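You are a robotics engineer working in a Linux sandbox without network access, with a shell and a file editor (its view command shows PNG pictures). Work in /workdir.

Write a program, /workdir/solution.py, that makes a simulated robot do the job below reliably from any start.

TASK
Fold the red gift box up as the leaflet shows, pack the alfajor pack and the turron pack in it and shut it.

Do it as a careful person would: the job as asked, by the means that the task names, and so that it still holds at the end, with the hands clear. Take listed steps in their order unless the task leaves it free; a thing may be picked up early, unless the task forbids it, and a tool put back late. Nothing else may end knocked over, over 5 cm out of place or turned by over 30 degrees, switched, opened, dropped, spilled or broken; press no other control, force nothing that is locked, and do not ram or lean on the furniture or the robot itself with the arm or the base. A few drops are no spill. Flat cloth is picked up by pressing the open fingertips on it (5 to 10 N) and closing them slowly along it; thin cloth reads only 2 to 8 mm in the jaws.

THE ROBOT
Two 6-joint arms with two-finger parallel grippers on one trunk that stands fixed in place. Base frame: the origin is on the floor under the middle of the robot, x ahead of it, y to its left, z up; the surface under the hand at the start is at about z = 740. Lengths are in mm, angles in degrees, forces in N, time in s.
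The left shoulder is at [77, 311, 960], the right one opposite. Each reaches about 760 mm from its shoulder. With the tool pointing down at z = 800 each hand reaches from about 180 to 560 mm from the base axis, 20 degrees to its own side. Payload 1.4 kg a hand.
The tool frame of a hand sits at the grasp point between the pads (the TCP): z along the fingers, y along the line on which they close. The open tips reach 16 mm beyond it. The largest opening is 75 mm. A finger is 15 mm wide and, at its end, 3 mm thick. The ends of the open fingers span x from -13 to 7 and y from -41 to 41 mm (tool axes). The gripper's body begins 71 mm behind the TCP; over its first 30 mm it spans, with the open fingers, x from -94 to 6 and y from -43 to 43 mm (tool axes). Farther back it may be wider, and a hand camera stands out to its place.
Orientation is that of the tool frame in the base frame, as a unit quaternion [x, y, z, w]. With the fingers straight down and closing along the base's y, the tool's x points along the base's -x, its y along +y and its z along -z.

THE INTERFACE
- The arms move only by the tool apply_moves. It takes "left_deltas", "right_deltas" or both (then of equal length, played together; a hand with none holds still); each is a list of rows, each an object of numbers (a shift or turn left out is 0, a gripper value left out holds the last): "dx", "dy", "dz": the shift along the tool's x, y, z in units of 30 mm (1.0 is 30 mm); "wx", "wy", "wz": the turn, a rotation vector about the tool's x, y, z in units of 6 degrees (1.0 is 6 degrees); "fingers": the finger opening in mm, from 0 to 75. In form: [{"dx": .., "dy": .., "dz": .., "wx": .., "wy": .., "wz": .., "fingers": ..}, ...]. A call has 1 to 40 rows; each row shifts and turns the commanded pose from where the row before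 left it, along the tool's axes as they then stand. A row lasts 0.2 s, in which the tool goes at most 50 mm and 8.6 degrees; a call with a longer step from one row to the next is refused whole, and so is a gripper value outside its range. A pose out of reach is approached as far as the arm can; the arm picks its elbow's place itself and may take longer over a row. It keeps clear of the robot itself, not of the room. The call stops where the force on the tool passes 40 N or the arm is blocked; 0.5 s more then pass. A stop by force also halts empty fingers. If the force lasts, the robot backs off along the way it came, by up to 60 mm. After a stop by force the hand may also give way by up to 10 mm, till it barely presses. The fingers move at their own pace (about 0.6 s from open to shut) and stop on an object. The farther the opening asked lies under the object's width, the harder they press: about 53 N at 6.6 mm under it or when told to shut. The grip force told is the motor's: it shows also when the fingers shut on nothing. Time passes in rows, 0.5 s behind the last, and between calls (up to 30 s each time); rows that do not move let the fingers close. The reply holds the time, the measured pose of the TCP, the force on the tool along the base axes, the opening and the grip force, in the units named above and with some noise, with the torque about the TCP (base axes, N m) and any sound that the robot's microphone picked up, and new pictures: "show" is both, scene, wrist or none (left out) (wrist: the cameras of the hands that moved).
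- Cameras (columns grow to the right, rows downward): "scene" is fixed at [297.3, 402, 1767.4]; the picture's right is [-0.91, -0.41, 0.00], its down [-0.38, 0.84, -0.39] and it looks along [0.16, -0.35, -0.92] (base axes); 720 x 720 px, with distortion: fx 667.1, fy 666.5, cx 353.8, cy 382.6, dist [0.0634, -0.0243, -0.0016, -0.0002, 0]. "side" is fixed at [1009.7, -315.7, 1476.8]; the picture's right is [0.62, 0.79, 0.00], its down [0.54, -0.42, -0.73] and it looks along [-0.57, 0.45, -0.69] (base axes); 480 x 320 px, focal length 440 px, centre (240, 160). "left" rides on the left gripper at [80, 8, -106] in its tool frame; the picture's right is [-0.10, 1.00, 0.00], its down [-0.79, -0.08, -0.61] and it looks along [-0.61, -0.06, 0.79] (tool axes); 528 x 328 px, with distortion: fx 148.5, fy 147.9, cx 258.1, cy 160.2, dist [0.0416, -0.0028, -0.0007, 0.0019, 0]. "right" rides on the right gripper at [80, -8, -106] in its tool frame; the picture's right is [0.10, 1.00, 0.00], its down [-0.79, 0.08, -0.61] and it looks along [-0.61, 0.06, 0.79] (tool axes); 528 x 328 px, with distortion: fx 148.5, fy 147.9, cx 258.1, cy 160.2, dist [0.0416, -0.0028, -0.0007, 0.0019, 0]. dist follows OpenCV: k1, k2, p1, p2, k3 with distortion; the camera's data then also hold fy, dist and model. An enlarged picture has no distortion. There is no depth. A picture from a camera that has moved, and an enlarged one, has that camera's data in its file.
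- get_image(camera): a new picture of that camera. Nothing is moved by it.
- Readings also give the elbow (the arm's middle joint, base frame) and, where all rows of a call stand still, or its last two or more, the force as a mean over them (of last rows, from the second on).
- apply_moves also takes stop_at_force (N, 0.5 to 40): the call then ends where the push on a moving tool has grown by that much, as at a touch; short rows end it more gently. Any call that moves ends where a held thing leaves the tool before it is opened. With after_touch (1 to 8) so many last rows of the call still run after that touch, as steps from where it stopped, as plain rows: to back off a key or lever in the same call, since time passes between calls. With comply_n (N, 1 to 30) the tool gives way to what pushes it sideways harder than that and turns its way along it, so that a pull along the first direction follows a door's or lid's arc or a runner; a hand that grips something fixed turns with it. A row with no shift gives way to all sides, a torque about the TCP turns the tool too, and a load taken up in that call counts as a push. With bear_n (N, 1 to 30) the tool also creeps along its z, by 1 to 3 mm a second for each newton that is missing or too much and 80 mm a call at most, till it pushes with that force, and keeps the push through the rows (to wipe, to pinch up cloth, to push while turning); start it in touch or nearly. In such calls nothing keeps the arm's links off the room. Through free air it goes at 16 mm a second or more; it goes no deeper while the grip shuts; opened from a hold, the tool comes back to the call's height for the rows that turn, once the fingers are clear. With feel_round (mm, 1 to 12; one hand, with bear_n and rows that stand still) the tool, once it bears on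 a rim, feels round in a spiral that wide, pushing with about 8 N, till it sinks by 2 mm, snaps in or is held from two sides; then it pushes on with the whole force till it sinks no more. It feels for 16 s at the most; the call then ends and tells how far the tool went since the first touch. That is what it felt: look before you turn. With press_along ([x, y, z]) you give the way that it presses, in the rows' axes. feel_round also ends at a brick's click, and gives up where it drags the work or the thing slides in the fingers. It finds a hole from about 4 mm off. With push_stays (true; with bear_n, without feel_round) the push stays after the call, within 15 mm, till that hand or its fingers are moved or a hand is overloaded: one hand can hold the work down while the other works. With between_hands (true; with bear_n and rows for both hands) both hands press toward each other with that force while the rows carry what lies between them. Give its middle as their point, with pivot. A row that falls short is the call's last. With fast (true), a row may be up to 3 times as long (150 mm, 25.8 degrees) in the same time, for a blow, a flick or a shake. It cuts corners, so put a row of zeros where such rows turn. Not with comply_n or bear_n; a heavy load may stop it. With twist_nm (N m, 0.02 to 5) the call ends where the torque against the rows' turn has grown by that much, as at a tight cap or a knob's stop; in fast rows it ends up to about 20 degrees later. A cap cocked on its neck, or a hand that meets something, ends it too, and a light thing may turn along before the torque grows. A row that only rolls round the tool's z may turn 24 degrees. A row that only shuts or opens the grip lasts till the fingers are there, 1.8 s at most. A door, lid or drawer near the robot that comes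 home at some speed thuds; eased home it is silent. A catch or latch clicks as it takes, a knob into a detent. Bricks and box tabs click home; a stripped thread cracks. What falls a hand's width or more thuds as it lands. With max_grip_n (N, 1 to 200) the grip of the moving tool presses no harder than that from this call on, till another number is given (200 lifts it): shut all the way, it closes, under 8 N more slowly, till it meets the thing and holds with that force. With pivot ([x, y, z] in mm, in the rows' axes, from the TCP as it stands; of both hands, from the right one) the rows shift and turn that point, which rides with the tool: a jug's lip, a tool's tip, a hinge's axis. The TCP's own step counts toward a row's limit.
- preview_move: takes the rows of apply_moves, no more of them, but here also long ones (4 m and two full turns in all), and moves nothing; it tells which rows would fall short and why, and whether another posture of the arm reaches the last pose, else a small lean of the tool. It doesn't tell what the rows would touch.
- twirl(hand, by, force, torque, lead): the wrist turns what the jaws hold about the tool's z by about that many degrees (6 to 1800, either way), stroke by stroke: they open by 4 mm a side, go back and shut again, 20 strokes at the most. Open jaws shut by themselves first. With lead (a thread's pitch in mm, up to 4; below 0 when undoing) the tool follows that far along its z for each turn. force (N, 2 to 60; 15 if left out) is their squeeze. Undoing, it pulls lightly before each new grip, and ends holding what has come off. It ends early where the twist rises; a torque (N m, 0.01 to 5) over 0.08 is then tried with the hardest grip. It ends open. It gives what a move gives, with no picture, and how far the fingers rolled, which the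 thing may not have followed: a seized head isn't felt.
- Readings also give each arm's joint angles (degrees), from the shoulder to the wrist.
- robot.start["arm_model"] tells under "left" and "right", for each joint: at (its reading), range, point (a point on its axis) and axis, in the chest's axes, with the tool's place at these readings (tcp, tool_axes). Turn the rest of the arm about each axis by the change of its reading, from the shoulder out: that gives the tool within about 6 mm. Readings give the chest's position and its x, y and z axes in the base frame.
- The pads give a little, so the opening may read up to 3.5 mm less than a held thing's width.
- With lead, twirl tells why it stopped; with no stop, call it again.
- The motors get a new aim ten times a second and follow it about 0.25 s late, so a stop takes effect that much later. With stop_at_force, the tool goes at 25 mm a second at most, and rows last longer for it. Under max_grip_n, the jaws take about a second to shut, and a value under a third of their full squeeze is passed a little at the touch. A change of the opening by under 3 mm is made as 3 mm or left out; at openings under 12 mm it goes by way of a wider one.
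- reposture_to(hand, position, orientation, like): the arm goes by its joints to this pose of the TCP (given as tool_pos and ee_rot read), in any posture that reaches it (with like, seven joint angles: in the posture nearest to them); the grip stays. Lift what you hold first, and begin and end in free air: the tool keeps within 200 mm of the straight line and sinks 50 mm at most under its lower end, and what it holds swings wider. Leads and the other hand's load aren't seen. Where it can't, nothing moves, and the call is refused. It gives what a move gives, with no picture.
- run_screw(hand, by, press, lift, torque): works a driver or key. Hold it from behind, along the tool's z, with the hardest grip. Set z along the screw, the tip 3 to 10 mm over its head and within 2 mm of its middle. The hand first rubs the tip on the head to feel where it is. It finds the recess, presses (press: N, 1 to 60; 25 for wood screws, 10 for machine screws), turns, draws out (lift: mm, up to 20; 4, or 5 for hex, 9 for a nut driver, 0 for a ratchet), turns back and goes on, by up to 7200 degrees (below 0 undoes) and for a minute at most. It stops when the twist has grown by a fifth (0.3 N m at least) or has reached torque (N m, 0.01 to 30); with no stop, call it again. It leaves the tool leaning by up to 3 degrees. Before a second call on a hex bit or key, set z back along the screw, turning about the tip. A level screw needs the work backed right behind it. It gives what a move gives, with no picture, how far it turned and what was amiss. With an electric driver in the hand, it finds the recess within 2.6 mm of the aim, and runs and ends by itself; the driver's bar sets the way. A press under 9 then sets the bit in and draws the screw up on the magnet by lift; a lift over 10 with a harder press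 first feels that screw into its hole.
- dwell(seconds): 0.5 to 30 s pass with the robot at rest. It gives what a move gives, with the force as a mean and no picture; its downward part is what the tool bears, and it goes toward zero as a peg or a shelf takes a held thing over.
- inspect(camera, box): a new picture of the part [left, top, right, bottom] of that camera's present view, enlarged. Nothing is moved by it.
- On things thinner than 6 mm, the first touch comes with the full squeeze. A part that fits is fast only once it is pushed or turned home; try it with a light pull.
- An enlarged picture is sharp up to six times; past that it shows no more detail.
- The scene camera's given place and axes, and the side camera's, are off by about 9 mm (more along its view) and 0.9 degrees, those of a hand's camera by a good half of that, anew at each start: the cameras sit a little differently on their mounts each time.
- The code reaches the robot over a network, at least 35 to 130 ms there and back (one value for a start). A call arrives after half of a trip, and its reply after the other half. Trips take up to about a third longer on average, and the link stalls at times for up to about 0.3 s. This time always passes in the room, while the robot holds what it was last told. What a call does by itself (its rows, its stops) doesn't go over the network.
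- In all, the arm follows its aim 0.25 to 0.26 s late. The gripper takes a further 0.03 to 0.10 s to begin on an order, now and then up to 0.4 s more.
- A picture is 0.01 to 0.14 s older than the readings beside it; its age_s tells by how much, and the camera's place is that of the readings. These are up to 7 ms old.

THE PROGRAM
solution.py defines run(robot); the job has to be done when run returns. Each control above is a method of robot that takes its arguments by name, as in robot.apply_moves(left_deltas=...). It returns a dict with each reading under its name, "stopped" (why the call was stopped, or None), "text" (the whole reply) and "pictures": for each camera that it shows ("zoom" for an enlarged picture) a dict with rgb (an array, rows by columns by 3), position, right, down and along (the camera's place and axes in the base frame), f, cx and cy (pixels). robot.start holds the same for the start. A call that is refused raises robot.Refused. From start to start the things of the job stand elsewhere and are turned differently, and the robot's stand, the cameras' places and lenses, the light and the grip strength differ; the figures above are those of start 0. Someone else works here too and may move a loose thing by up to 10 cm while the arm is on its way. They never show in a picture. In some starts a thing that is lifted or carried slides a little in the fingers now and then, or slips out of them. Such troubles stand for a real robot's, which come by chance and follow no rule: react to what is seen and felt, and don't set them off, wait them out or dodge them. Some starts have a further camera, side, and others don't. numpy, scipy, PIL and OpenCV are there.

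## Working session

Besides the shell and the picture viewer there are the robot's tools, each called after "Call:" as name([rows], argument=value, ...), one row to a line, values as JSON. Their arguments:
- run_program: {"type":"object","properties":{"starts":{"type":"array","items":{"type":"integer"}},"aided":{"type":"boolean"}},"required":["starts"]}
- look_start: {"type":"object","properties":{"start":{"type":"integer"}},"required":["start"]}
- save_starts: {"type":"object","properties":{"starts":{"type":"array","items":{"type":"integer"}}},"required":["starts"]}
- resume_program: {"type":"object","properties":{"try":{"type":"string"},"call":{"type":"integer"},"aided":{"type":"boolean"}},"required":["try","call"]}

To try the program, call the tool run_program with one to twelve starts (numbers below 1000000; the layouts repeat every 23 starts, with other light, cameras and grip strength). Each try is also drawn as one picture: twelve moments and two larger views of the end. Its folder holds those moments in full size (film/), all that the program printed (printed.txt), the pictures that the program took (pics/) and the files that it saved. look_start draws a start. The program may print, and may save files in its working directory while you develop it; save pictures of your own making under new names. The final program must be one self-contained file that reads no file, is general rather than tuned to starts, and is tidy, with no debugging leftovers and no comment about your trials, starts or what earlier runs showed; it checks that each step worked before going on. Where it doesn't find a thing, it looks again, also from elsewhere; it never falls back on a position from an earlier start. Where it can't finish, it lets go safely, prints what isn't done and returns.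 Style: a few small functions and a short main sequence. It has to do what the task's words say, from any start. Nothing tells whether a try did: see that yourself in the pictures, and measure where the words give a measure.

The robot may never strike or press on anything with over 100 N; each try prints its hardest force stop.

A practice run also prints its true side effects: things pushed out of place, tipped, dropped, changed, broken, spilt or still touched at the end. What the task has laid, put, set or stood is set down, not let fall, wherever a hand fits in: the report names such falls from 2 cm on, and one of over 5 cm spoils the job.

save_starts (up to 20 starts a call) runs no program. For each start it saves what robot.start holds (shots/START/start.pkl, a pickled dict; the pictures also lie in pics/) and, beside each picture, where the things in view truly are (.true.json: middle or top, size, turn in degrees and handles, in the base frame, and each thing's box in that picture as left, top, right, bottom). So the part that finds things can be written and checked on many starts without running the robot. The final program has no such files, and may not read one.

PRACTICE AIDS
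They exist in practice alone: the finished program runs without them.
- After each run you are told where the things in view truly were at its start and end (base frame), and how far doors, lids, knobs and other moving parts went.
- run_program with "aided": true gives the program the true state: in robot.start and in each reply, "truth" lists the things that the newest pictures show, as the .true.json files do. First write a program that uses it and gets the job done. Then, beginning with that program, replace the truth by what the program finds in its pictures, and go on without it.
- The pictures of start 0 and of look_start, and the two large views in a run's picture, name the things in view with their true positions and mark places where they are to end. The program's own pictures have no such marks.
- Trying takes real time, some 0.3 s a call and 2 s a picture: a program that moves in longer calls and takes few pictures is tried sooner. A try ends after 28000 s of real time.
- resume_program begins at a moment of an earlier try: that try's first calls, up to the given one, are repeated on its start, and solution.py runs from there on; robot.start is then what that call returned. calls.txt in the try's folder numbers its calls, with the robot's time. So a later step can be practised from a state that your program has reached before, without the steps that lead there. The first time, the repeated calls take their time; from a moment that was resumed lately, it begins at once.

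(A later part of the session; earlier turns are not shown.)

```bash
cd /workdir && cat src/f_pack.py src/g_lid.py
```

```text
# ---------------------------------------------------------------- packing

def find_pack(job, name):
    """A pack's top, as the scene camera has it, or else the right hand's camera from a few places over the table."""
    rig, arm = job.rig, job.rig.right
    score, top = find_label(rig.scene_view(), name, MID_TABLE, 380)
    dev.log("  scene label", name, round(score, 2), top[:3, 3], round(yaw_of(top)))  #D
    for spot in product((400, 530), (-330, -190, -60), [TABLE + 28]):
        if score < 0.62:
            rig.move({arm: [viewpoint(arm, spot + 20 * Z, 10, 0, 0)]}, FAST)
            score, top = find_label(rig.hand_view(arm), name, pose(spot), 90)
            dev.log("  hand label", name, round(score, 2), top[:3, 3], round(yaw_of(top)))  #D
    if score < 0.62:
        raise Failed(f"the {name} is not to be seen")
    return top


def astride(top, fingers, lift=0, ahead=0):
    """The fingers on both sides of a pack whose top has this pose, pointing down and along its x."""
    return Goal(top @ tool((ahead - 2, 0, lift - 12.5), (sin(38), 0, -cos(38)), X), fingers)


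def pick_pack(job, name):
    rig, arm = job.rig, job.rig.right
    top = find_pack(job, name)
    for _ in range(4):
        top = max((top, top @ pose(turn=180 * Z)), key=lambda way: arm.room([astride(way, 72), astride(way, 72, 65, 5)]))
        rig.move({arm: within_reach(arm, ([astride(top, 72, lift, ahead) for lift in (high, 65)] for ahead in (-10, 5, 20) for high in (110, 65)), 3)}, FAST)
        score, seen = find_label(rig.hand_view(arm), name, top, 110)
        dev.log("  close label", name, round(score, 2), seen[:3, 3], round(yaw_of(seen)))  #D
        if score < 0.55:
            raise Failed(f"the {name} is no longer to be seen")
        top, before = seen @ pose(turn=180 * Z * (seen[:3, 0] @ top[:3, 0] < 0)), top
        if np.linalg.norm(step(before, top), axis=1).max() < 20:
            rig.move({arm: [astride(top, 72, lift) for lift in (30, 0, 0)]})
            rig.move({arm: [astride(top, 0)]}, max_grip_n=20)
            if not 43 < arm.opening < 52:
                raise Failed(f"the {name} is not between the fingers")
            return top
    raise Failed(f"the {name} does not stay in its place")


def packed(job, x):
    """Whether something hides the red floor at this place, where the walls let the scene camera look in."""
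    view = job.rig.scene_view()
    eye = place(inv(job.box), view.pose[:3, 3])
    spots = np.array([*product(range(x - 16, x + 17, 4), range(-40, 51, 5), [CARD + 20])], float)
    at_rim = spots + (eye - spots) * 45 / (eye[2] - CARD - 20)
    spots = spots[(abs(at_rim[:, :2]) < (82, 54)).all(1)]
    dev.log("  packed", len(spots), np.percentile(sample(view.warm, view.project(place(job.box, spots))), (25, 50, 75)) * 100)  #D
    return np.median(sample(view.warm, view.project(place(job.box, spots)))) < 0.33


def put_pack(job, name, x):
    """Lay the pack across the box with its end against the back wall, which leaves room for the flap at the front."""
    rig, arm = job.rig, job.rig.right

    def at(x, y, height, fingers=None):
        return astride(job.box @ pose((x, y, CARD + 20), 90 * Z), fingers, height)

    bring_to(job, station(job, 115, 110))
    top = pick_pack(job, name)
    try:
        rig.move({arm: [astride(top, 0, 40)]})
        locate(job, [], job.loose)
        rig.move({arm: [at(170, -50, 85), at(x, -30, 85)]})
        locate(job, [arm], job.loose)
        rig.move({arm: [at(x, -15, 80), at(x, 8, 73), at(x, 8, 45), at(x, 14, 20), at(x, 13, -1)]}, 15)
    except rig.troubles:
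        if arm.opening > 40:
            rig.move({arm: [Goal(resting(arm.true(), 0, 95)), astride(top, 0, 40), astride(top, 0, 5), astride(top, 0)]})
        raise
    rig.move({arm: [at(x, 13, -1, 55), at(x, 13, -1), at(x, 3, 85), at(170, -50, 100)]}, holding=False, max_grip_n=200)
    park(job, arm)
    locate(job, [], job.loose)
    if not packed(job, x):
        raise Failed(f"the {name} is not in its place in the box")


def pack_alfajor(job):
    put_pack(job, "alfajor", -31)


def pack_turron(job):
    put_pack(job, "turron", 31)


# ---------------------------------------------------------------- the lid

def panel_at(job, panel, angle, lid=0):
    return fold(job.box, {**job.angles, "lid": lid, panel: angle})[panel]


def fold_flap(job):
    arm = job.rig.right

    def on_flap(angle, fingers=0, back=0):
        return Goal(panel_at(job, "flap", angle) @ tool((48 + back, 269, CARD / 2), -X, Y), fingers)

    bring_to(job, station(job, 115, 110))
    hover(job, lambda: {arm: on_flap(0, 50)}, 55, [arm])
    job.rig.move({arm: [Goal(raised(on_flap(0).pose, 45)), on_flap(0, 50), on_flap(0)]})
    if arm.opening < 1:
        raise Failed("the flap is not between the fingers")
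    crease(job, arm, [*map(on_flap, range(15, 106, 15))], [on_flap(85), on_flap(62), on_flap(62, 24), on_flap(62, 24, 50)], 5)
    let_go(job, arm, 35)
    job.angles["flap"] = 60


def fold_wings(job):
    """Both at once, so that the box is not turned; they go past the right angle in turns, to keep the wrists apart."""
    rig = job.rig

    def on_wing(arm, angle, fingers=0, lift=0, slope=16):
        s = outward(arm)
        grip = tool((s * 113, 190, CARD / 2), (-s * cos(slope), -sin(slope), 0), Y)
        return Goal(panel_at(job, arm.name + " wing", angle) @ pose(lift * Y) @ grip, fingers)

    def both(*stages, **options):
        rig.move({arm: [on_wing(arm, *stage) for stage in stages] for arm in rig.arms}, **options)

    bring_to(job, station(job, 115, 110), 16)
    hover(job, lambda: {arm: on_wing(arm, 0, 44, 0, 38) for arm in rig.arms}, 60, rig.arms)
    both((0, 44, 50, 38), (0, 44, 0, 38))
    both((0, 0, 0, 38), max_grip_n=15)
    if min(arm.opening for arm in rig.arms) < 1:
        raise Failed("a wing is not between the fingers")
    both((15, 0, 0, 31), (30, 0, 0, 24), (45, 0, 0, 19), (60,), (78,))
    for ahead in rig.arms:
        rig.move({arm: [on_wing(arm, angle if arm is ahead else 184 - angle) for angle in (92, 106)] for arm in rig.arms})
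        dev.zoom(job.rig, job.box[:3, 3], 200)  #D
        rig.wait(4)
    both((75,), (60,), (60, 20), (60, 20, 55, 25), max_grip_n=200)
    job.angles.update({"left wing": 60, "right wing": 60})


def lead_wings_in(job):
    """With a fingertip of each hand behind the lid and the other on a wing, tip the lid till the wings are between the side walls."""
    rig = job.rig

    def fork(arm, out, gap, fingers, lid=0, lift=0):
        s = outward(arm)
        lagging = panel_at(job, "lid", lid) @ about((0, 204, 0), min(0, 48 - lid) * X)
        return Goal(lagging @ tool((s * out, 204 + lift, fingers / 2 - gap), (-s * cos(33), -sin(33), 0), Y), fingers)

    def forks(*stages):
        rig.move({arm: [fork(arm, *stage) for stage in stages] for arm in rig.arms}, 12, holding=False)

    hover(job, lambda: {arm: fork(arm, 126, 8, 47) for arm in rig.arms}, 45, rig.arms)
    forks((126, 8, 47, 0, 30), (126, 8, 47), (93, 7, 47), (69, 4, 38))
    dev.zoom(job.rig, job.box[:3, 3], 200)  #D
    forks(*((69, 0, 34, lid) for lid in range(9, 46, 9)), (71, 0, 30, 54), (73, 0, 27, 61), (74, 0, 26, 68))
    dev.zoom(job.rig, job.box[:3, 3], 200)  #D
    rig.wait(6)
    forks((73, 0, 27, 58), (71, 4, 34, 46), (105, 8, 42, 42), (115, 8, 42, 25, 70))
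    job.angles.update({"lid": 38, "left wing": 87, "right wing": 87})
    job.loose = []
    dev.zoom(job.rig, job.box[:3, 3], 200)  #D


def side_look(job):
    """Measure the lid, which the right hand's camera sees in profile, and its flap."""
    rig, free = job.rig, ["lid", "flap"]
    locate(job)
    go(job, {rig.right: Goal(job.box @ tool((190, 0, 110), (-cos(28), 0.3, -sin(28)), Z), 75)})
    views = [rig.hand_view(rig.right), rig.scene_view()]
    for _ in range(2):
        job.angles = match_angles(views, job.box, job.angles, free)
    job.box, job.angles, points = fit_box(views, job.box, job.angles, free, 4, (7, 4, 2))
    dev.log("  side look", points, {k: round(job.angles[k]) for k in free})  #D


def shut_lid(job):
    """The left hand squeezes flap and lid into a wedge and brings that down; the finger behind the lid then presses it home."""
    rig, arm = job.rig, job.rig.left

    def fork(lid, flap, reach, force=0):
        behind = pushing(lid, 82, 0)
        ahead = np.array(pushing(lid + flap, reach, 0)[:2]) + 114.8 * np.array([cos(lid), sin(lid)])
        rise, run = ahead - behind[:2]
        span = np.hypot(rise, run) - 4
        return Touch(*ahead, max(0, np.degrees(np.arctan2(-rise, run))), (-force * sin(lid), force * cos(lid)), span, -span / 2 - 2)

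    def on_lid(lid, fingers, force):
        return pushing(lid, 82, 6, force)._replace(fingers=fingers, aside=fingers / 2 + 2)

    def plan():
        lid, flap = job.angles["lid"], job.angles["flap"]
        wedges = [fork(angle, 135, 33, 1.5)._replace(fingers=0) for angle in np.linspace(lid + 6, 71, 7)]
        return across(job, arm, "lid", 0, [
            [fork(lid, flap - 15, 40), *(fork(*stage) for stage in np.linspace((lid, flap, 40), (lid + 6, 135, 33), 7)), wedges[0]],
            wedges,
            [fork(72, 125, 28, 2), fork(74, 110, 23, 2), on_lid(75, 46, 3), on_lid(75, 75, 3), on_lid(84, 75, 4), on_lid(92, 75, 9)]])

    side_look(job)
    hover(job, lambda: {arm: plan()[0][0]}, 30, [arm])
    bend, tuck, shut = plan()
    rig.move({arm: bend[:-1]}, 10, holding=False)
    dev.snap(job.rig, "right")  #D
    rig.move({arm: bend[-1:] * 3}, holding=False, max_grip_n=8)
    dev.snap(job.rig, "right")  #D
    if not 14 < arm.opening < 42:
        raise Failed("the flap is not folded under the lid")
    rig.move({arm: tuck}, SLOW)
    dev.snap(job.rig, "right")  #D
    rig.move({arm: shut[:2]}, SLOW, holding=False, max_grip_n=200)
    dev.snap(job.rig, "right")  #D
    rig.move({arm: shut[2:]}, SLOW, holding=False, max_grip_n=200)
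    rig.wait(6)
    let_go(job, arm, 60)
    job.angles.update(lid=90, flap=90)
    park(job, arm)
    side_look(job)
    park(job, rig.right)
    dev.zoom(job.rig, job.box[:3, 3], 200)  #D
    if job.angles["lid"] < 82:
        raise Failed("the lid is not shut")
```

```bash
cd /workdir && cat src/b_vis.py; cat dev.py; cat build.py; cat lg.sh ov.sh
```

```text
# ---------------------------------------------------------------- seeing

class View:
    """A picture with its camera's lens and stated pose."""

    def __init__(self, picture):
        self.rgb = cv2.GaussianBlur(np.asarray(picture["rgb"], np.float32), (0, 0), 0.6)
        r, g, b = np.moveaxis(self.rgb, 2, 0)
        self.red = (r - g) / (r + g + 20)
        self.warm = (r - b) / (r + b + 20)
        self.card = np.where(self.red > 0.28, 1.0, np.where(self.red > 0.03, -1.0, 0.0))  # 0 where the grey robot may hide it
        self.focal = np.array([picture["f"], picture.get("fy", picture["f"])])
        self.centre = np.array([picture["cx"], picture["cy"]])
        self.dist = picture.get("dist", np.zeros(5))
        self.pose = pose(picture["position"])
        self.pose[:3, :3] = Rotation.from_matrix(np.c_[picture["right"], picture["down"], picture["along"]]).as_matrix()

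    def project(self, points):
        d = (np.asarray(points, float) - self.pose[:3, 3]) @ self.pose[:3, :3]
        x, y = np.moveaxis(d[..., :2] / np.maximum(d[..., 2:], 1), -1, 0)
        k1, k2, p1, p2, k3 = self.dist
        r2 = np.minimum(x * x + y * y, 6)
        k = 1 + k1 * r2 + k2 * r2 ** 2 + k3 * r2 ** 3
        bent = [x * k + 2 * p1 * x * y + p2 * (r2 + 2 * x * x), y * k + p1 * (r2 + 2 * y * y) + 2 * p2 * x * y]
        return self.centre + self.focal * np.stack(bent, -1)

    def cover(self, frames):
        """The pixels that the card would cover."""
        mask = np.zeros(self.red.shape, np.float32)
        for name, outline in OUTLINES.items():
            ring = np.linspace(outline, np.roll(outline, -1, 0), 6, axis=1).reshape(-1, 3)
            pixels = np.clip(self.project(face(self, frames[name], ring)), -2000, 2000)
            cv2.fillPoly(mask, [np.int32(pixels * 16)], 1, shift=4)
        return mask


def sample(image, pixels):
    return map_coordinates(image, [pixels[..., 1], pixels[..., 0]], order=1, cval=np.nan)


def face(view, frame, points):
    """Points of a panel, on the face that the camera sees."""
    normal = frame[:3, 2]
    return place(frame, points) + normal * CARD / 2 * np.sign((view.pose[:3, 3] - place(frame, points[0])) @ normal)


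def rim_points(outline, spacing=5):
    """Points along a panel's edges, each with the way along the edge and the way out of the panel."""
    rows = []
    for a, b in zip(outline, np.roll(outline, -1, 0)):
        along, out = unit(b - a), np.cross(unit(b - a), Z)
        out *= np.sign(out @ (a - outline.mean(0)))
        rows += [(a + along * s, along, out) for s in np.arange(3, np.linalg.norm(b - a) - 2.9, spacing)]
    return np.array(rows)


RIMS = {name: rim_points(outline) for name, outline in OUTLINES.items()}


def rim_pixels(view, frames, shift=None):
    """The picture's places of all rim points; shift moves them a millimetre along (1) or out of (2) their edge."""
    return view.project(np.concatenate(
        [face(view, frames[name], rim[:, 0] + (rim[:, shift] if shift else 0)) for name, rim in RIMS.items()]))


def find_edges(view, frames, reach):
    """For the rim points on the card's silhouette: where red ends, looking across the edge by reach pixels."""
    at = rim_pixels(view, frames)
    across = (rim_pixels(view, frames, 1) - at)[:, ::-1] * (1, -1)
    across /= np.linalg.norm(across, axis=1, keepdims=True) + 1e-9
    across *= np.sign(((rim_pixels(view, frames, 2) - at) * across).sum(1, keepdims=True))
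    cover = view.cover(frames)
    free = (sample(cover, at + 2.5 * across) < 0.2) & (sample(cover, at + 5 * across) < 0.2)
    offsets = np.arange(-reach - 2, reach + 2.1, 0.5)
    line = at[:, None] + offsets[:, None] * across[:, None]
    red, warm = sample(view.red, line), sample(view.warm, line)
    drop = np.nan_to_num(red[:, :-8] - red[:, 8:]) * (red[:, :-8] > 0.25) * (red[:, 8:] < 0.25) * (warm[:, 8:] > 0.06)
    window = drop.argmax(1)[:, None] + np.arange(8)
    slope = np.take_along_axis(np.nan_to_num(red[:, :-1] - red[:, 1:]), window, 1).clip(1e-4) ** 2
    found = ((offsets[window] + 0.25) * slope).sum(1) / slope.sum(1)
    return at + found[:, None] * across, across, free & (drop.max(1) > 0.15)


def fit_edges(views, model, x, spread, reaches=(14, 7, 3, 2)):
    """Adjust x, held near its start by spread, till the card's outline fits the views.

    model(x) gives the panels' frames and may set the views' poses. Returns x and the edge points that fit in each view.
    """
    def misses(x):
        frames = model(x)
        return [((rim_pixels(view, frames) - at) * across).sum(1)[ok] for view, (at, across, ok) in zip(views, edges)]

    start = np.array(x, float)
    for reach in reaches:
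        frames = model(x)
        edges = [find_edges(view, frames, reach) for view in views]
        soft = reach / 5

        def cost(x):
            miss = np.concatenate(misses(x))
            return np.r_[np.sign(miss) * soft * np.sqrt(np.log1p((miss / soft) ** 2)), (x - start) / spread]

        x = least_squares(cost, x, x_scale=spread, max_nfev=12).x
    return x, [int((abs(miss) < 1).sum()) for miss in misses(x)]


GRID = 4.0
PLAN = np.stack(np.meshgrid(np.arange(0, 1000, GRID), np.arange(-600, 700, GRID), indexing="ij"), -1)


def from_above(view, image, height=0):
    """The image laid out over PLAN, at a height above the table."""
    return sample(image, view.project(np.dstack([PLAN, np.full(PLAN.shape[:2], TABLE + height)])))


def best_match(evidence, outlines_at, yaws):
    """The pose on the table at which some outlines hold the most evidence; outlines_at(yaw) gives them about the origin."""
    best = (-np.inf, None)
    for yaw in yaws:
        shape = np.zeros((201, 201), np.float32)
        for outline in outlines_at(yaw):
            cv2.fillPoly(shape, [np.int32(outline[:, 1::-1] / GRID + 100.5)], 1)
        score = fftconvolve(evidence, shape[::-1, ::-1], "same")
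        if score.max() > best[0]:
            best = (score.max(), on_table(*PLAN[np.unravel_index(score.argmax(), score.shape)], yaw))
    return best[1]


def match_box(view, near, angles, yaws):
    """Roughly where the box stands, from the red that a view shows; near is a first guess, for the perspective."""
    def outlines_at(yaw):
        frames, eye = fold(on_table(*near[:2, 3], yaw), angles), view.pose[:3, 3]
        rays = [place(frames[name], outline) - eye for name, outline in OUTLINES.items()]
        return [eye + ray * (TABLE - eye[2]) / ray[:, 2:] - near[:3, 3] for ray in rays]

    return best_match(np.nan_to_num(from_above(view, view.card)), outlines_at, yaws)


def match_angles(views, box, angles, free):
    """Roughly how far the free creases are bent, from the red that the views show."""
    def merit(name, angle):
        frames = fold(box, {**angles, name: angle})
        return sum((view.cover(frames) * view.card).sum() for view in views) - 2 * abs(angle - angles.get(name, 0))

    for name in free:
        angles = {**angles, name: max(range(0, 121, 4), key=lambda angle: merit(name, angle))}
    return angles


def find_blank(view):
    """The flat blank's pose as this view has it; the view's own pose is put right by the blank's outline."""
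    box = match_box(view, on_table(0, 0, 0), {}, range(0, 360, 4))
    frames, stated = fold(box, {}), view.pose

    def model(x):
        view.pose = stated @ pose(x[:3], x[3:])
        return frames

    _, (points,) = fit_edges([view], model, np.zeros(6), np.array([30, 30, 30, 6, 6, 6]))
    if points < 80:
        raise Failed("the flat box is not to be seen")
    return box


def free_room(view, box):
    """The bare table round the flat blank: its near edge (x), its far end (x), and where the packs and their board begin (y)."""
    card = cv2.dilate(np.uint8(from_above(view, view.cover(fold(box, {}))) > 0), np.ones((5, 5)))
    shades = [np.log(from_above(view, view.rgb[..., colour]) + 15) for colour in (0, 2)]
    edges = np.uint8((sum(np.hypot(*np.gradient(shade)) for shade in shades) > 0.13) & (card == 0))
    lines = cv2.morphologyEx(cv2.dilate(edges, np.ones((2, 1))), cv2.MORPH_OPEN, np.ones((1, 16)))
    xs, ys = PLAN[:, 0, 0], PLAN[0, :, 1]
    x, y, _ = place(box, (0, 50, 0))
    near = max(xs[(xs < 350) & (cv2.dilate(lines, np.ones((5, 1)))[:, abs(ys) < 380].sum(1) > 75)], default=x - 150)
    far = min(xs[(xs > near + 400) & (edges[:, abs(ys - 170) < 220].sum(1) > 8)], default=near + 450)
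    packs = [top for score, top in (find_label(view, name, MID_TABLE, 380) for name in LABELS) if score > 0.62]
    margins = np.array([*product((-1, 1), (-1, 1), [0])]) * (70, 50 if len(packs) == 2 else 140, 0)
    right = max((place(top, margins)[:, 1].max() for top in packs), default=y - 250)
    return near, far, right


def draw_label(ground, bars, rings=()):
    """A pack's top, a pixel to the millimetre, with its print as bars (two corners and a colour) and rings."""
    def pixel(x, y):
        return int(4 * x + 210), int(4 * y + 96)

    label = np.full((192, 420, 3), ground, np.float32)
    for a, b, colour in bars:
        cv2.rectangle(label, pixel(*a), pixel(*b), colour, -1)
    for ring in rings:
        cv2.circle(label, pixel(*ring), 37, (205, 198, 197), -1)
        cv2.circle(label, pixel(*ring), 37, (170, 115, 65), 7)
    return cv2.GaussianBlur(cv2.resize(label, (105, 48), interpolation=cv2.INTER_AREA), (0, 0), 1)


MID_TABLE = pose((450, -100, TABLE + 28))
LABELS = {
    "alfajor": draw_label((200, 187, 165), [((-46, 6.5), (45, 17.7), (160, 138, 115)), ((26, -17), (46, -10), (160, 140, 118))],
                          [(x, -9.5) for x in (-36.3, -14, 8.5)]),
    "turron": draw_label((65, 25, 90), [((-46, 4.4), (45, 19.4), (115, 75, 112)), ((25.5, -17.4), (46.7, -11), (115, 75, 112)),
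                                        ((-46, -19.9), (19.3, -0.4), (178, 125, 62))]),
}


def match_label(view, name, near, reach, yaws, grid=1):
    """How well a pack's label matches at best, and its pose there: in the plane of near, within reach of it, turned by one of the yaws."""
    label = cv2.resize(LABELS[name], None, fx=1 / grid, fy=1 / grid, interpolation=cv2.INTER_AREA)
    steps = np.arange(-reach - 60, reach + 60.1, grid)
    pixels = np.float32(view.project(place(near, np.stack(np.meshgrid(steps, steps, [0]), -1)[:, :, 0])))
    flat = cv2.remap(view.rgb, pixels, None, cv2.INTER_LINEAR)
    flat += np.random.default_rng(0).normal(0, 2, flat.shape)  # so that blank places match nothing
    middle, best = (len(steps) - 1) / 2, (-1, near)
    for yaw in yaws:
        turned = cv2.warpAffine(flat, cv2.getRotationMatrix2D((middle, middle), yaw, 1), flat.shape[:2], borderMode=cv2.BORDER_REFLECT)
        _, score, _, corner = cv2.minMaxLoc(cv2.matchTemplate(turned, label, cv2.TM_CCOEFF_NORMED))
        if score > best[0]:
            shift = grid * (corner + (np.array(label.shape[1::-1]) - 1) / 2 - middle)
            best = (score, near @ pose(turn=yaw * Z) @ pose((*shift, 0)))
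    return best


def find_label(view, name, near, reach):
    """The match and the pose of a pack's top, at any turn, lying on the board or on the table."""
    _, rough = match_label(view, name, near, reach, range(0, 360, 6), 2)
    return max((match_label(view, name, raised(rough, TABLE + top - rough[2, 3]), 20, range(-5, 6)) for top in (28, 20)), key=lambda fit: fit[0] + fit[1][2, 3] / 250)
# dev-only helper, pasted in front of the program by build.py
import json as _json, pickle as _pickle, time as _time, numpy as _np
_np.set_printoptions(precision=1,suppress=True,linewidth=220)
def short(k): return k.replace(' wall','').replace('wall ','').replace('left ','L').replace('right ','R').replace('front ear','Fe').replace('back ear','Be').replace('lid wing','wing').replace('tuck ','')
class Dev:
    def __init__(s):
        s.f=open('log.txt','w'); s.calls=0; s.truth={}; s.clock=0; s.n=0; s.retry=RETRY
    def log(s,*a): print(f'[{s.calls} {s.clock:.0f}s]',*a,file=s.f,flush=True)
    def wrap(s,robot):
        class W:
            start=robot.start; Refused=robot.Refused
            def __getattr__(w,n):
                def f(**kw):
                    r=getattr(robot,n)(**kw); s.calls+=1; s.clock=r.get('clock',s.clock)
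                    for t in r.get('truth') or []: s.truth[t['name'].replace('red gift box ','')]=dict(t,call=s.calls)
                    for l in r['text'].split('\n'):
                        if any(k in l for k in('short','stopped','sound','click','heard','thud')): s.log('!!',l[:230])
                    return r
                return f
        return W()
    def moved(s,rig,paths,reply):
        for arm in paths:
            T=arm.true(force=arm.force); g=paths[arm][-1].pose
            s.log('   ',arm.name[0].upper(),'tip',place(T,(1,0,16)),'off',place(T,(1,0,16))-place(g,(1,0,16)),'F',arm.force,'w',arm.opening)
    def saw(s,reply):
        T={k:t for k,t in s.truth.items() if t['call']==s.calls}
        if T and any(abs(t.get('now',0))>0.9 for t in T.values()):
            b=T.get('red gift box')
            s.log('    truth',(b['centre'],b['yaw'],b['tilt']) if b else '',' '.join(f"{short(k)}={t['now']:.0f}" for k,t in sorted(T.items()) if abs(t.get('now',0))>1.9))
    def keep(s,job,arms,views):
        for a,v in zip(arms,views):
            d={k:x for k,x in vars(v).items() if k not in('rgb','red','warm','card')}
            _pickle.dump(dict(view=d,rgb=v.rgb.astype('uint8'),box=job.box,angles=job.angles,loose=job.loose,tool=a.true(),truth=s.truth,step=s.step),open(f'look_{s.calls:03d}_{a.name}.pkl','wb'))
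    def snap(s,rig,*cams):
        for c in cams: s.saw(rig.robot.get_image(camera=c))
    def zoom(s,rig,point,mm=160,cam='scene'):
        if cam not in rig.robot.start['pictures'] and cam not in s.cams: return
        v=s.cams[cam]; u,w=v.project(point); h=v.focal[0]*mm/_np.linalg.norm(point-v.pose[:3,3]); H,W=v.red.shape
        s.saw(rig.robot.inspect(camera=cam,box=[int(max(0,u-h)),int(max(0,w-h)),int(min(W,u+h)),int(min(H,w+h))]))
    def save(s,name,job):
        rig=job.rig; s.step=name
        st=dict(calls=s.calls,name=name,scene=rig.scene_pose,arms=[{k:v for k,v in vars(a).items()} for a in rig.arms],job={k:v for k,v in vars(job).items() if k!='rig'},
                cams={k:{a:b for a,b in vars(v).items() if a not in('rgb','red','warm','card')}|{'shape':v.red.shape} for k,v in s.cams.items()})
        _pickle.dump(st,open(f'state_{name}.pkl','wb')); s.log('=== state before',name,'call',s.calls)
    def begin(s,job,steps):
        rig=job.rig; r=rig.robot.start
        s.cams={k:View(p) for k,p in (r.get('pictures') or {}).items() if k in('scene','side')}
        first=0
        if r['clock']>1:
            key=_np.r_[r['left_tool_pos'],r['right_tool_pos']]
            st=min((_pickle.loads(b) for b in STATES),key=lambda t:_np.linalg.norm(_np.r_[t['arms'][0]['read'][:3,3],t['arms'][1]['read'][:3,3]]-key))
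            rig.scene_pose=st['scene']; s.calls=st['calls']
            for a,d in zip(rig.arms,st['arms']):
                vars(a).update(d)
                if 'drops' in d: a.drop=_np.median(a.__dict__.pop('drops') or [0])
            vars(job).update(st['job']); first=[n for n,_ in steps].index(FIRST or st['name'])
            for k,d in st['cams'].items():
                v=View.__new__(View); vars(v).update(d); v.red=_np.zeros(d['shape']); s.cams[k]=v
        last=[n for n,_ in steps].index(LAST)+1 if LAST else len(steps)
        return steps[first:last]
dev=Dev()
"""build.py [final] [last=<step name>] [state.pkl ...]"""
import sys,glob
args=sys.argv[1:]
src=''.join(open(f).read() for f in sorted(glob.glob('src/*.py')))
if 'final' in args:
    out=''.join(l for l in src.splitlines(True) if not l.rstrip().endswith('#D'))
else:
    last=next((a[5:] for a in args if a.startswith('last=')),None)
    states=[open(a,'rb').read() for a in args if a.endswith('.pkl')]
    retry=next((a[6:] for a in args if a.startswith('retry=')),'loosen_front loosen_flap')
    if retry=='all': retry=' '.join(l[4:].split('(')[0] for l in src.splitlines() if l.startswith('def '))
    first=next((a[6:] for a in args if a.startswith('first=')),None)
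    out=f'FIRST={first!r}\n'+f'RETRY={retry!r}\nLAST={last!r}\nSTATES={states!r}\n'+open('dev.py').read()+src
open('solution.py','w').write(out); compile(out,'solution.py','exec'); print(len(out.splitlines()),'lines')
#!/bin/bash
# lg.sh <run glob, e.g. 050_start6> [from step] [to step]   (V=grep -v pattern, W=width, KEEP=x)
d=$(ls -d /workdir/runs/*$1 | tail -1); echo $d $(date +%T)
awk -v a="${2:-.}" -v b="${3:-NEVER}" '/=== state before/{ if($0~b && on) exit; if($0~a) on=1 } on' $d/log.txt | grep -v -E "${V:-^$}" | sed -E "s/  */ /g; s/ (LBe|LFe|RBe|RFe|Linner|Louter|Ltop|Rinner|Router|Rtop|back|front)=(8[7-9]|9[0-2])${KEEP}//g; s/\[ /[/g" | cut -c1-${W:-230}
#!/bin/bash
# ov.sh <run no>: failures and sounds per start
for d in /workdir/runs/$1*; do echo "${d##*/}: $(grep -E "FAILED|!!| room |before end" $d/log.txt | grep -v "click, click" | sed -E 's/=== state before //; s/ call [0-9]+//; s/ \(the readings.*//; s/the commanded pose.*//; s/  +/ /g' | cut -c1-130 | tr '\n' ';')"; done
```

```bash
cd /workdir; ls runs | tail -20; ls runs/053_start21 runs/053_start21/pics | head -150 | tr '\n' ' '
```

```text
050_start7
051_start22
051_start3
051_start6
052_start0
052_start13
052_start15
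052_start17
052_start22
052_start3
052_start4
052_start7
053_start1
053_start11
053_start17
053_start2
053_start21
053_start22
053_start3
053_start4
runs/053_start21: calls.txt film film.png log.txt look_058_left.pkl look_069_left.pkl look_072_left.pkl look_116_left.pkl look_125_left.pkl look_141_left.pkl look_146_right.pkl look_162_right.pkl look_173_left.pkl look_182_right.pkl look_213_left.pkl look_223_left.pkl look_223_right.pkl look_240_left.pkl look_256_right.pkl look_272_right.pkl look_281_right.pkl look_292_left.pkl look_292_right.pkl look_306_left.pkl look_306_right.pkl look_320_left.pkl look_351_left.pkl look_368_left.pkl pics printed.txt solution.py state_close_left_side.pkl state_close_right_side.pkl state_fold_flap.pkl state_fold_left_ears.pkl state_fold_right_ears.pkl state_fold_wings.pkl state_lead_wings_in.pkl state_learn_arms.pkl state_loosen_flap.pkl state_loosen_front.pkl state_pack_alfajor.pkl state_pack_turron.pkl state_raise_back_wall.pkl state_raise_front_wall.pkl state_shut_lid.pkl state_survey.pkl  runs/053_start21/pics: 000_left.json 000_left.png 000_right.json 000_right.png 000_scene.json 000_scene.png 000_side.json 000_side.png 001_scene.json 001_scene.png 003_scene.json 003_scene.png 006_left.json 006_left.png 008_left.json 008_left.png 010_left.json 010_left.png 012_left.json 012_left.png 015_left.json 015_left.png 017_left.json 017_left.png 019_left.json 019_left.png 021_scene.json 021_scene.png 024_right.json 024_right.png 026_right.json 026_right.png 028_right.json 028_right.png 030_right.json 030_right.png 033_right.json 033_right.png 035_right.json 035_right.png 037_right.json 037_right.png 040_scene.json 040_scene.png 041_scene.json 041_scene.png 043_scene.json 043_scene.png 051_scene.json 051_scene.png 053_scene.json 053_scene.png 061_scene.json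 061_scene.png 065_scene.json 065_scene.png 066_left.json 066_left.png 074_left.json 074_left.png 078_scene.json 078_scene.png 079_left.json 079_left.png 081_scene.json 081_scene.png 082_left.json 082_left.png 090_left.json 090_left.png 094_scene.json 094_scene.png 103_zoom.json 103_zoom.png 110_zoom.json 110_zoom.png 114_scene.json 114_scene.png 124_zoom.json 124_zoom.png 128_scene.json 128_scene.png 131_scene.json 131_scene.png 134_scene.json 134_scene.png 135_left.json 135_left.png 138_zoom.json 138_zoom.png 144_scene.json 144_scene.png 145_left.json 145_left.png 151_zoom.json 151_zoom.png 156_zoom.json 156_zoom.png 162_scene.json 162_scene.png 
```

```bash
cd /workdir && ./lg.sh 053_start21 fold_flap | head -90
```

```text
/workdir/runs/053_start21 02:14:43
[277 473s] === state before fold_flap call 277
[278 473s] truth ([427.0, 121.0, 741.0], -86.0, 0) Linner=98 Ltop=81
[278 473s] scene fit [433. 120.7] -86.8 [216, 217] {'lid': 1}
[279 478s] R tip [498.5 77.2 1007.2] off [0.3 1. 0.7] F [-1.4 -0.4 1. ] w 49.8
[280 478s] truth ([427.0, 121.0, 741.0], -86.0, 0) Ltop=81 Rinner=99 Rtop=80
[280 478s] scene fit [432.7 121. ] -87.2 [205, 45] {'lid': 1}
[281 478s] truth ([427.0, 121.0, 741.0], -86.0, 0) Ltop=81 Rinner=99 Rtop=80
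[281 478s] hand fit [434.8 121.3] -87.3 52 {'lid': 0}
[282 481s] R tip [498.6 76.8 950.3] off [-1. 0.4 -1.2] F [-0.3 0.1 -0.4] w 2.1
[283 486s] R tip [466.3 76.7 914.2] off [-3.8 1.7 -0. ] F [0.6 -0.1 -0.4] w 2.1
[284 486s] truth ([430.0, 123.0, 741.0], -85.0, 0) Ltop=81 lid=4 Rinner=99 Rtop=80 flap=100
[286 495s] R tip [474.4 26.5 933.5] off [-0.9 1.3 -2.5] F [0. -0.2 -0.1] w 24.0
[287 496s] R tip [473.1 27.2 965.9] off [-1.2 0.7 -2.6] F [-0.8 -0.3 -1.2] w 24.0
[287 496s] === state before fold_wings call 287
[288 496s] truth ([431.0, 123.0, 741.0], -85.0, 0) Ltop=81 Rinner=99 Rtop=80 flap=58
[288 496s] scene fit [436.2 123. ] -86.8 [212, 49] {'lid': 2}
[289 501s] L tip [490.7 238.9 934.2] off [-0.5 -0.3 1.7] F [-1. -0.1 1.1] w 44.1
[289 501s] R tip [501.1 13.7 929.6] off [-2.6 0. -2.9] F [-2. 0.2 0. ] w 44.1
[290 501s] truth ([431.0, 123.0, 741.0], -85.0, 0) Linner=98 Ltop=81 Rinner=99 Rtop=80 flap=58
[290 501s] scene fit [436.2 122.8] -87.0 [226, 47] {'lid': 2}
[291 501s] truth ([431.0, 123.0, 741.0], -85.0, 0) Linner=98 Ltop=81 Rinner=99 Rtop=80 flap=58
[292 501s] truth ([431.0, 123.0, 741.0], -85.0, 0) Linner=98 Ltop=81 Rinner=99 Rtop=80 flap=58
[292 501s] hand fit [436. 122.2] -87.0 362 {'lid': 1}
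[293 503s] L tip [491.6 237.9 872.5] off [0.2 -0.2 0. ] F [0.1 0.3 -0.8] w 44.1
[293 503s] R tip [502.6 13.9 873.2] off [-0.5 1.5 0.8] F [1. 1.1 0. ] w 44.1
[294 507s] L tip [491.7 237.8 872.1] off [0.3 -0.4 -0.4] F [0.5 0.8 0.4] w 2.7
[294 507s] R tip [502.5 12.8 870.9] off [-0.6 0.3 -1.6] F [0. -0.7 0.2] w 2.7
[295 511s] L tip [463.5 212.8 874.4] off [1.1 0.7 1.4] F [1. 0.1 -0.6] w 2.7
[295 511s] R tip [470.2 36.7 872. ] off [-1.3 1.3 -1.1] F [-0.6 -0.7 -0.2] w 2.7
[296 512s] L tip [463.7 197.1 874.2] off [-0. -0. 1.2] F [-0.6 1.2 0.9] w 2.7
[296 512s] R tip [471.6 35.7 873.4] off [0.1 0.2 0.4] F [1.3 1.2 -0.8] w 2.7
[297 512s] truth ([432.0, 120.0, 742.0], -86.0, 0) Linner=98 Lwing=106 Ltop=81 lid=2 Rinner=99 Rwing=77 Rtop=80 flap=57
[299 519s] L tip [463.4 211. 874.7] off [1. -1.1 1.7] F [1.1 -0.3 -0.1] w 2.7
[299 519s] R tip [470. 51.8 871.4] off [-1.3 1.4 -1.6] F [0.3 -1.8 -0.4] w 2.7
[300 519s] truth ([432.0, 120.0, 742.0], -86.0, 0) Linner=98 Lwing=78 Ltop=81 Rinner=99 Rwing=105 Rtop=80 flap=57
[302 527s] L tip [465.9 221.2 926.4] off [-0.4 -0.2 -1.6] F [-1.6 0.6 -0.7] w 20.1
[302 527s] R tip [475.1 28. 925.5] off [-1.3 1.4 -2.5] F [-0.9 -0.1 -0.6] w 20.1
[302 527s] === state before lead_wings_in call 302
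[303 530s] L tip [477.6 249.9 933.4] off [0.6 -0.5 1.6] F [0.6 0.9 0.6] w 47.1
[303 530s] R tip [490.4 0.6 933.1] off [0.4 1.8 1.4] F [0.8 -0.2 0.9] w 47.1
[304 530s] truth ([433.0, 122.0, 741.0], -86.0, 0) Linner=98 Lwing=60 Ltop=81 Rinner=99 Rwing=60 Rtop=80 flap=57
[304 530s] scene fit [439. 124.4] -87.1 [219, 64] {'lid': 4}
[305 530s] truth ([433.0, 122.0, 741.0], -86.0, 0) Linner=98 Lwing=60 Ltop=81 Rinner=99 Rwing=60 Rtop=80 flap=57
[306 530s] truth ([433.0, 122.0, 741.0], -86.0, 0) Linner=98 Lwing=60 Ltop=81 Rinner=99 Rwing=60 Rtop=80 flap=57
[306 530s] hand fit [435.7 124.3] -86.7 206 {'lid': 2}
[307 534s] L tip [478.9 197.7 885.3] off [-0.7 1.8 -1.4] F [1.2 2.5 0.5] w 38.1
[307 534s] R tip [487.1 55. 883.7] off [-0.6 -3.1 -3. ] F [-1.2 -2.4 0.1] w 38.1
[308 534s] truth ([433.0, 122.0, 741.0], -86.0, 0) Linner=98 Lwing=110 Ltop=81 Rinner=99 Rwing=111 Rtop=80 flap=57
[309 538s] L tip [414.6 196.1 838.1] off [4.8 -0.8 8.4] F [0.7 0.6 2.1] w 27.0
[309 538s] R tip [422.9 52.5 839.7] off [4.5 3.4 10. ] F [-0.6 -2.2 4.9] w 27.0
[310 538s] truth ([425.0, 121.0, 741.0], -87.0, 0) Linner=98 Lwing=119 Ltop=81 lid=57 Rinner=99 Rwing=123 Rtop=80
[312 548s] L tip [417.7 237.2 938.3] off [0. -1.3 -0.6] F [0.5 -0.9 -0.4] w 42.0
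[312 548s] R tip [429.7 10. 937.9] off [-1.3 1.2 -0.9] F [-0.6 0.7 -0.5] w 42.3
[313 548s] truth ([425.0, 121.0, 741.0], -88.0, 0) Linner=98 Lwing=87 Ltop=81 lid=34 Rinner=99 Rwing=87 Rtop=80 flap=57
[313 548s] === state before shut_lid call 313
[314 548s] truth ([425.0, 121.0, 741.0], -88.0, 0) Linner=98 Lwing=87 Ltop=81 lid=34 Rinner=99 Rwing=87 Rtop=80 flap=57
[314 548s] scene fit [430.6 122.2] -89.4 [166, 174] {}
[315 551s] R tip [431.8 -67.5 850.7] off [-0.7 0.3 0.7] F [1.4 -0.2 -0.2] w 75.0
[316 551s] truth ([425.0, 121.0, 741.0], -88.0, 0) Linner=98 Lwing=87 Ltop=81 lid=34 Rinner=99 Rwing=87 Rtop=80 flap=57
[317 551s] truth ([425.0, 121.0, 741.0], -88.0, 0) Linner=98 Lwing=87 Ltop=81 lid=34 Rinner=99 Rwing=87 Rtop=80 flap=57
[317 551s] side look 251 {'lid': 33, 'flap': 44}
[318 553s] L tip [435.3 120.7 957.8] off [1.1 -1. 0.9] F [-1.9 0.8 -1. ] w 68.1
[319 553s] truth ([425.0, 121.0, 741.0], -88.0, 0) Lwing=87 Ltop=81 lid=34 Rinner=99 Rwing=87 Rtop=80 flap=57
[319 553s] scene fit [430.7 120.9] -89.2 [167, 47] {}
[320 553s] truth ([425.0, 121.0, 741.0], -88.0, 0) Lwing=87 Ltop=81 lid=34 Rinner=99 Rwing=87 Rtop=80 flap=57
[320 553s] hand fit [430. 123.9] -88.8 75 {}
[321 558s] L tip [422.8 123.9 869.3] off [-4.3 0.1 -0.3] F [-0.5 -0.8 2.2] w 28.5
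[322 558s] truth ([451.0, 121.0, 741.0], -88.0, 0) Linner=98 Lwing=88 Ltop=81 lid=52 Rinner=99 Rwing=88 Rtop=80 flap=76
[323 560s] L tip [420.8 124.3 868.1] off [-6.3 0.4 -1.4] F [-0.1 -1.2 2.7] w 15.9
[324 560s] truth ([453.0, 121.0, 741.0], -89.0, 0) Linner=98 Lwing=88 Ltop=81 lid=56 Rinner=99 Rwing=88 Rtop=80 flap=69
[325 563s] L tip [402.2 125.1 825.7] off [-1.3 1.7 -0.7] F [-0.1 0.3 1.9] w 0.0
[326 563s] truth ([455.0, 121.0, 741.0], -89.0, 0) Linner=98 Lwing=89 Ltop=81 lid=79 Rinner=99 Rwing=89 Rtop=80 flap=59
[327 565s] L tip [391.5 124.2 822.9] off [-3.4 1. -2.9] F [-0.2 0.5 0.4] w 35.1
[328 565s] truth ([462.0, 121.0, 741.0], -89.0, 0) Linner=98 Lwing=89 Ltop=81 lid=75 Rinner=99 Rwing=89 Rtop=80 flap=58
[329 569s] L tip [355.1 127.4 798.9] off [-13.6 4.8 -6.9] F [-0.2 1.3 0.1] w 75.0
[331 576s] L tip [354.3 127.2 856.5] off [-1. 0.2 -2.6] F [-0.4 0.8 0.2] w 75.0
[332 579s] L tip [230.4 481.8 961.1] off [-0. -1.1 1.1] F [-0.3 0.5 0.4] w 75.0
[333 579s] truth ([474.0, 122.0, 741.0], -90.0, 0) Lwing=88 Ltop=81 lid=52 Rinner=99 Rwing=88 Rtop=80 flap=58
[333 579s] scene fit [478.5 122.5] -91.5 [88, 161] {}
[334 581s] R tip [472.5 -65.6 851.9] off [-0.9 1.8 1.9] F [-0.6 0.1 1.1] w 75.0
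[335 581s] truth ([474.0, 122.0, 741.0], -90.0, 0) Lwing=88 Ltop=81 lid=52 Rinner=99 Rwing=88 Rtop=80 flap=58
[336 581s] truth ([474.0, 122.0, 741.0], -90.0, 0) Lwing=88 Ltop=81 lid=52 Rinner=99 Rwing=88 Rtop=80 flap=58
[336 581s] side look 252 {'lid': 52, 'flap': 54}
[337 584s] R tip [229.6 -483.7 962.3] off [-0.9 -0.8 2.3] F [1.2 -0.1 0. ] w 75.0
[338 584s] truth ([474.0, 122.0, 741.0], -90.0, 0) Linner=98 Lwing=88 Ltop=81 flap=58
[338 584s] FAILED shut_lid the lid is not shut
[339 585s] L tip [229.8 480.6 961.3] off [-0.2 -0.5 0.4] F [0.5 1. -1. ] w 75.0
[339 585s] R tip [229. -483.8 963.7] off [-0.4 -0.3 1.4] F [-0.8 0. -0.2] w 75.0
[340 586s] L tip [229.9 479.4 991.4] off [0.4 -0.8 0.1] F [0.4 -0.2 -1.2] w 75.0
```

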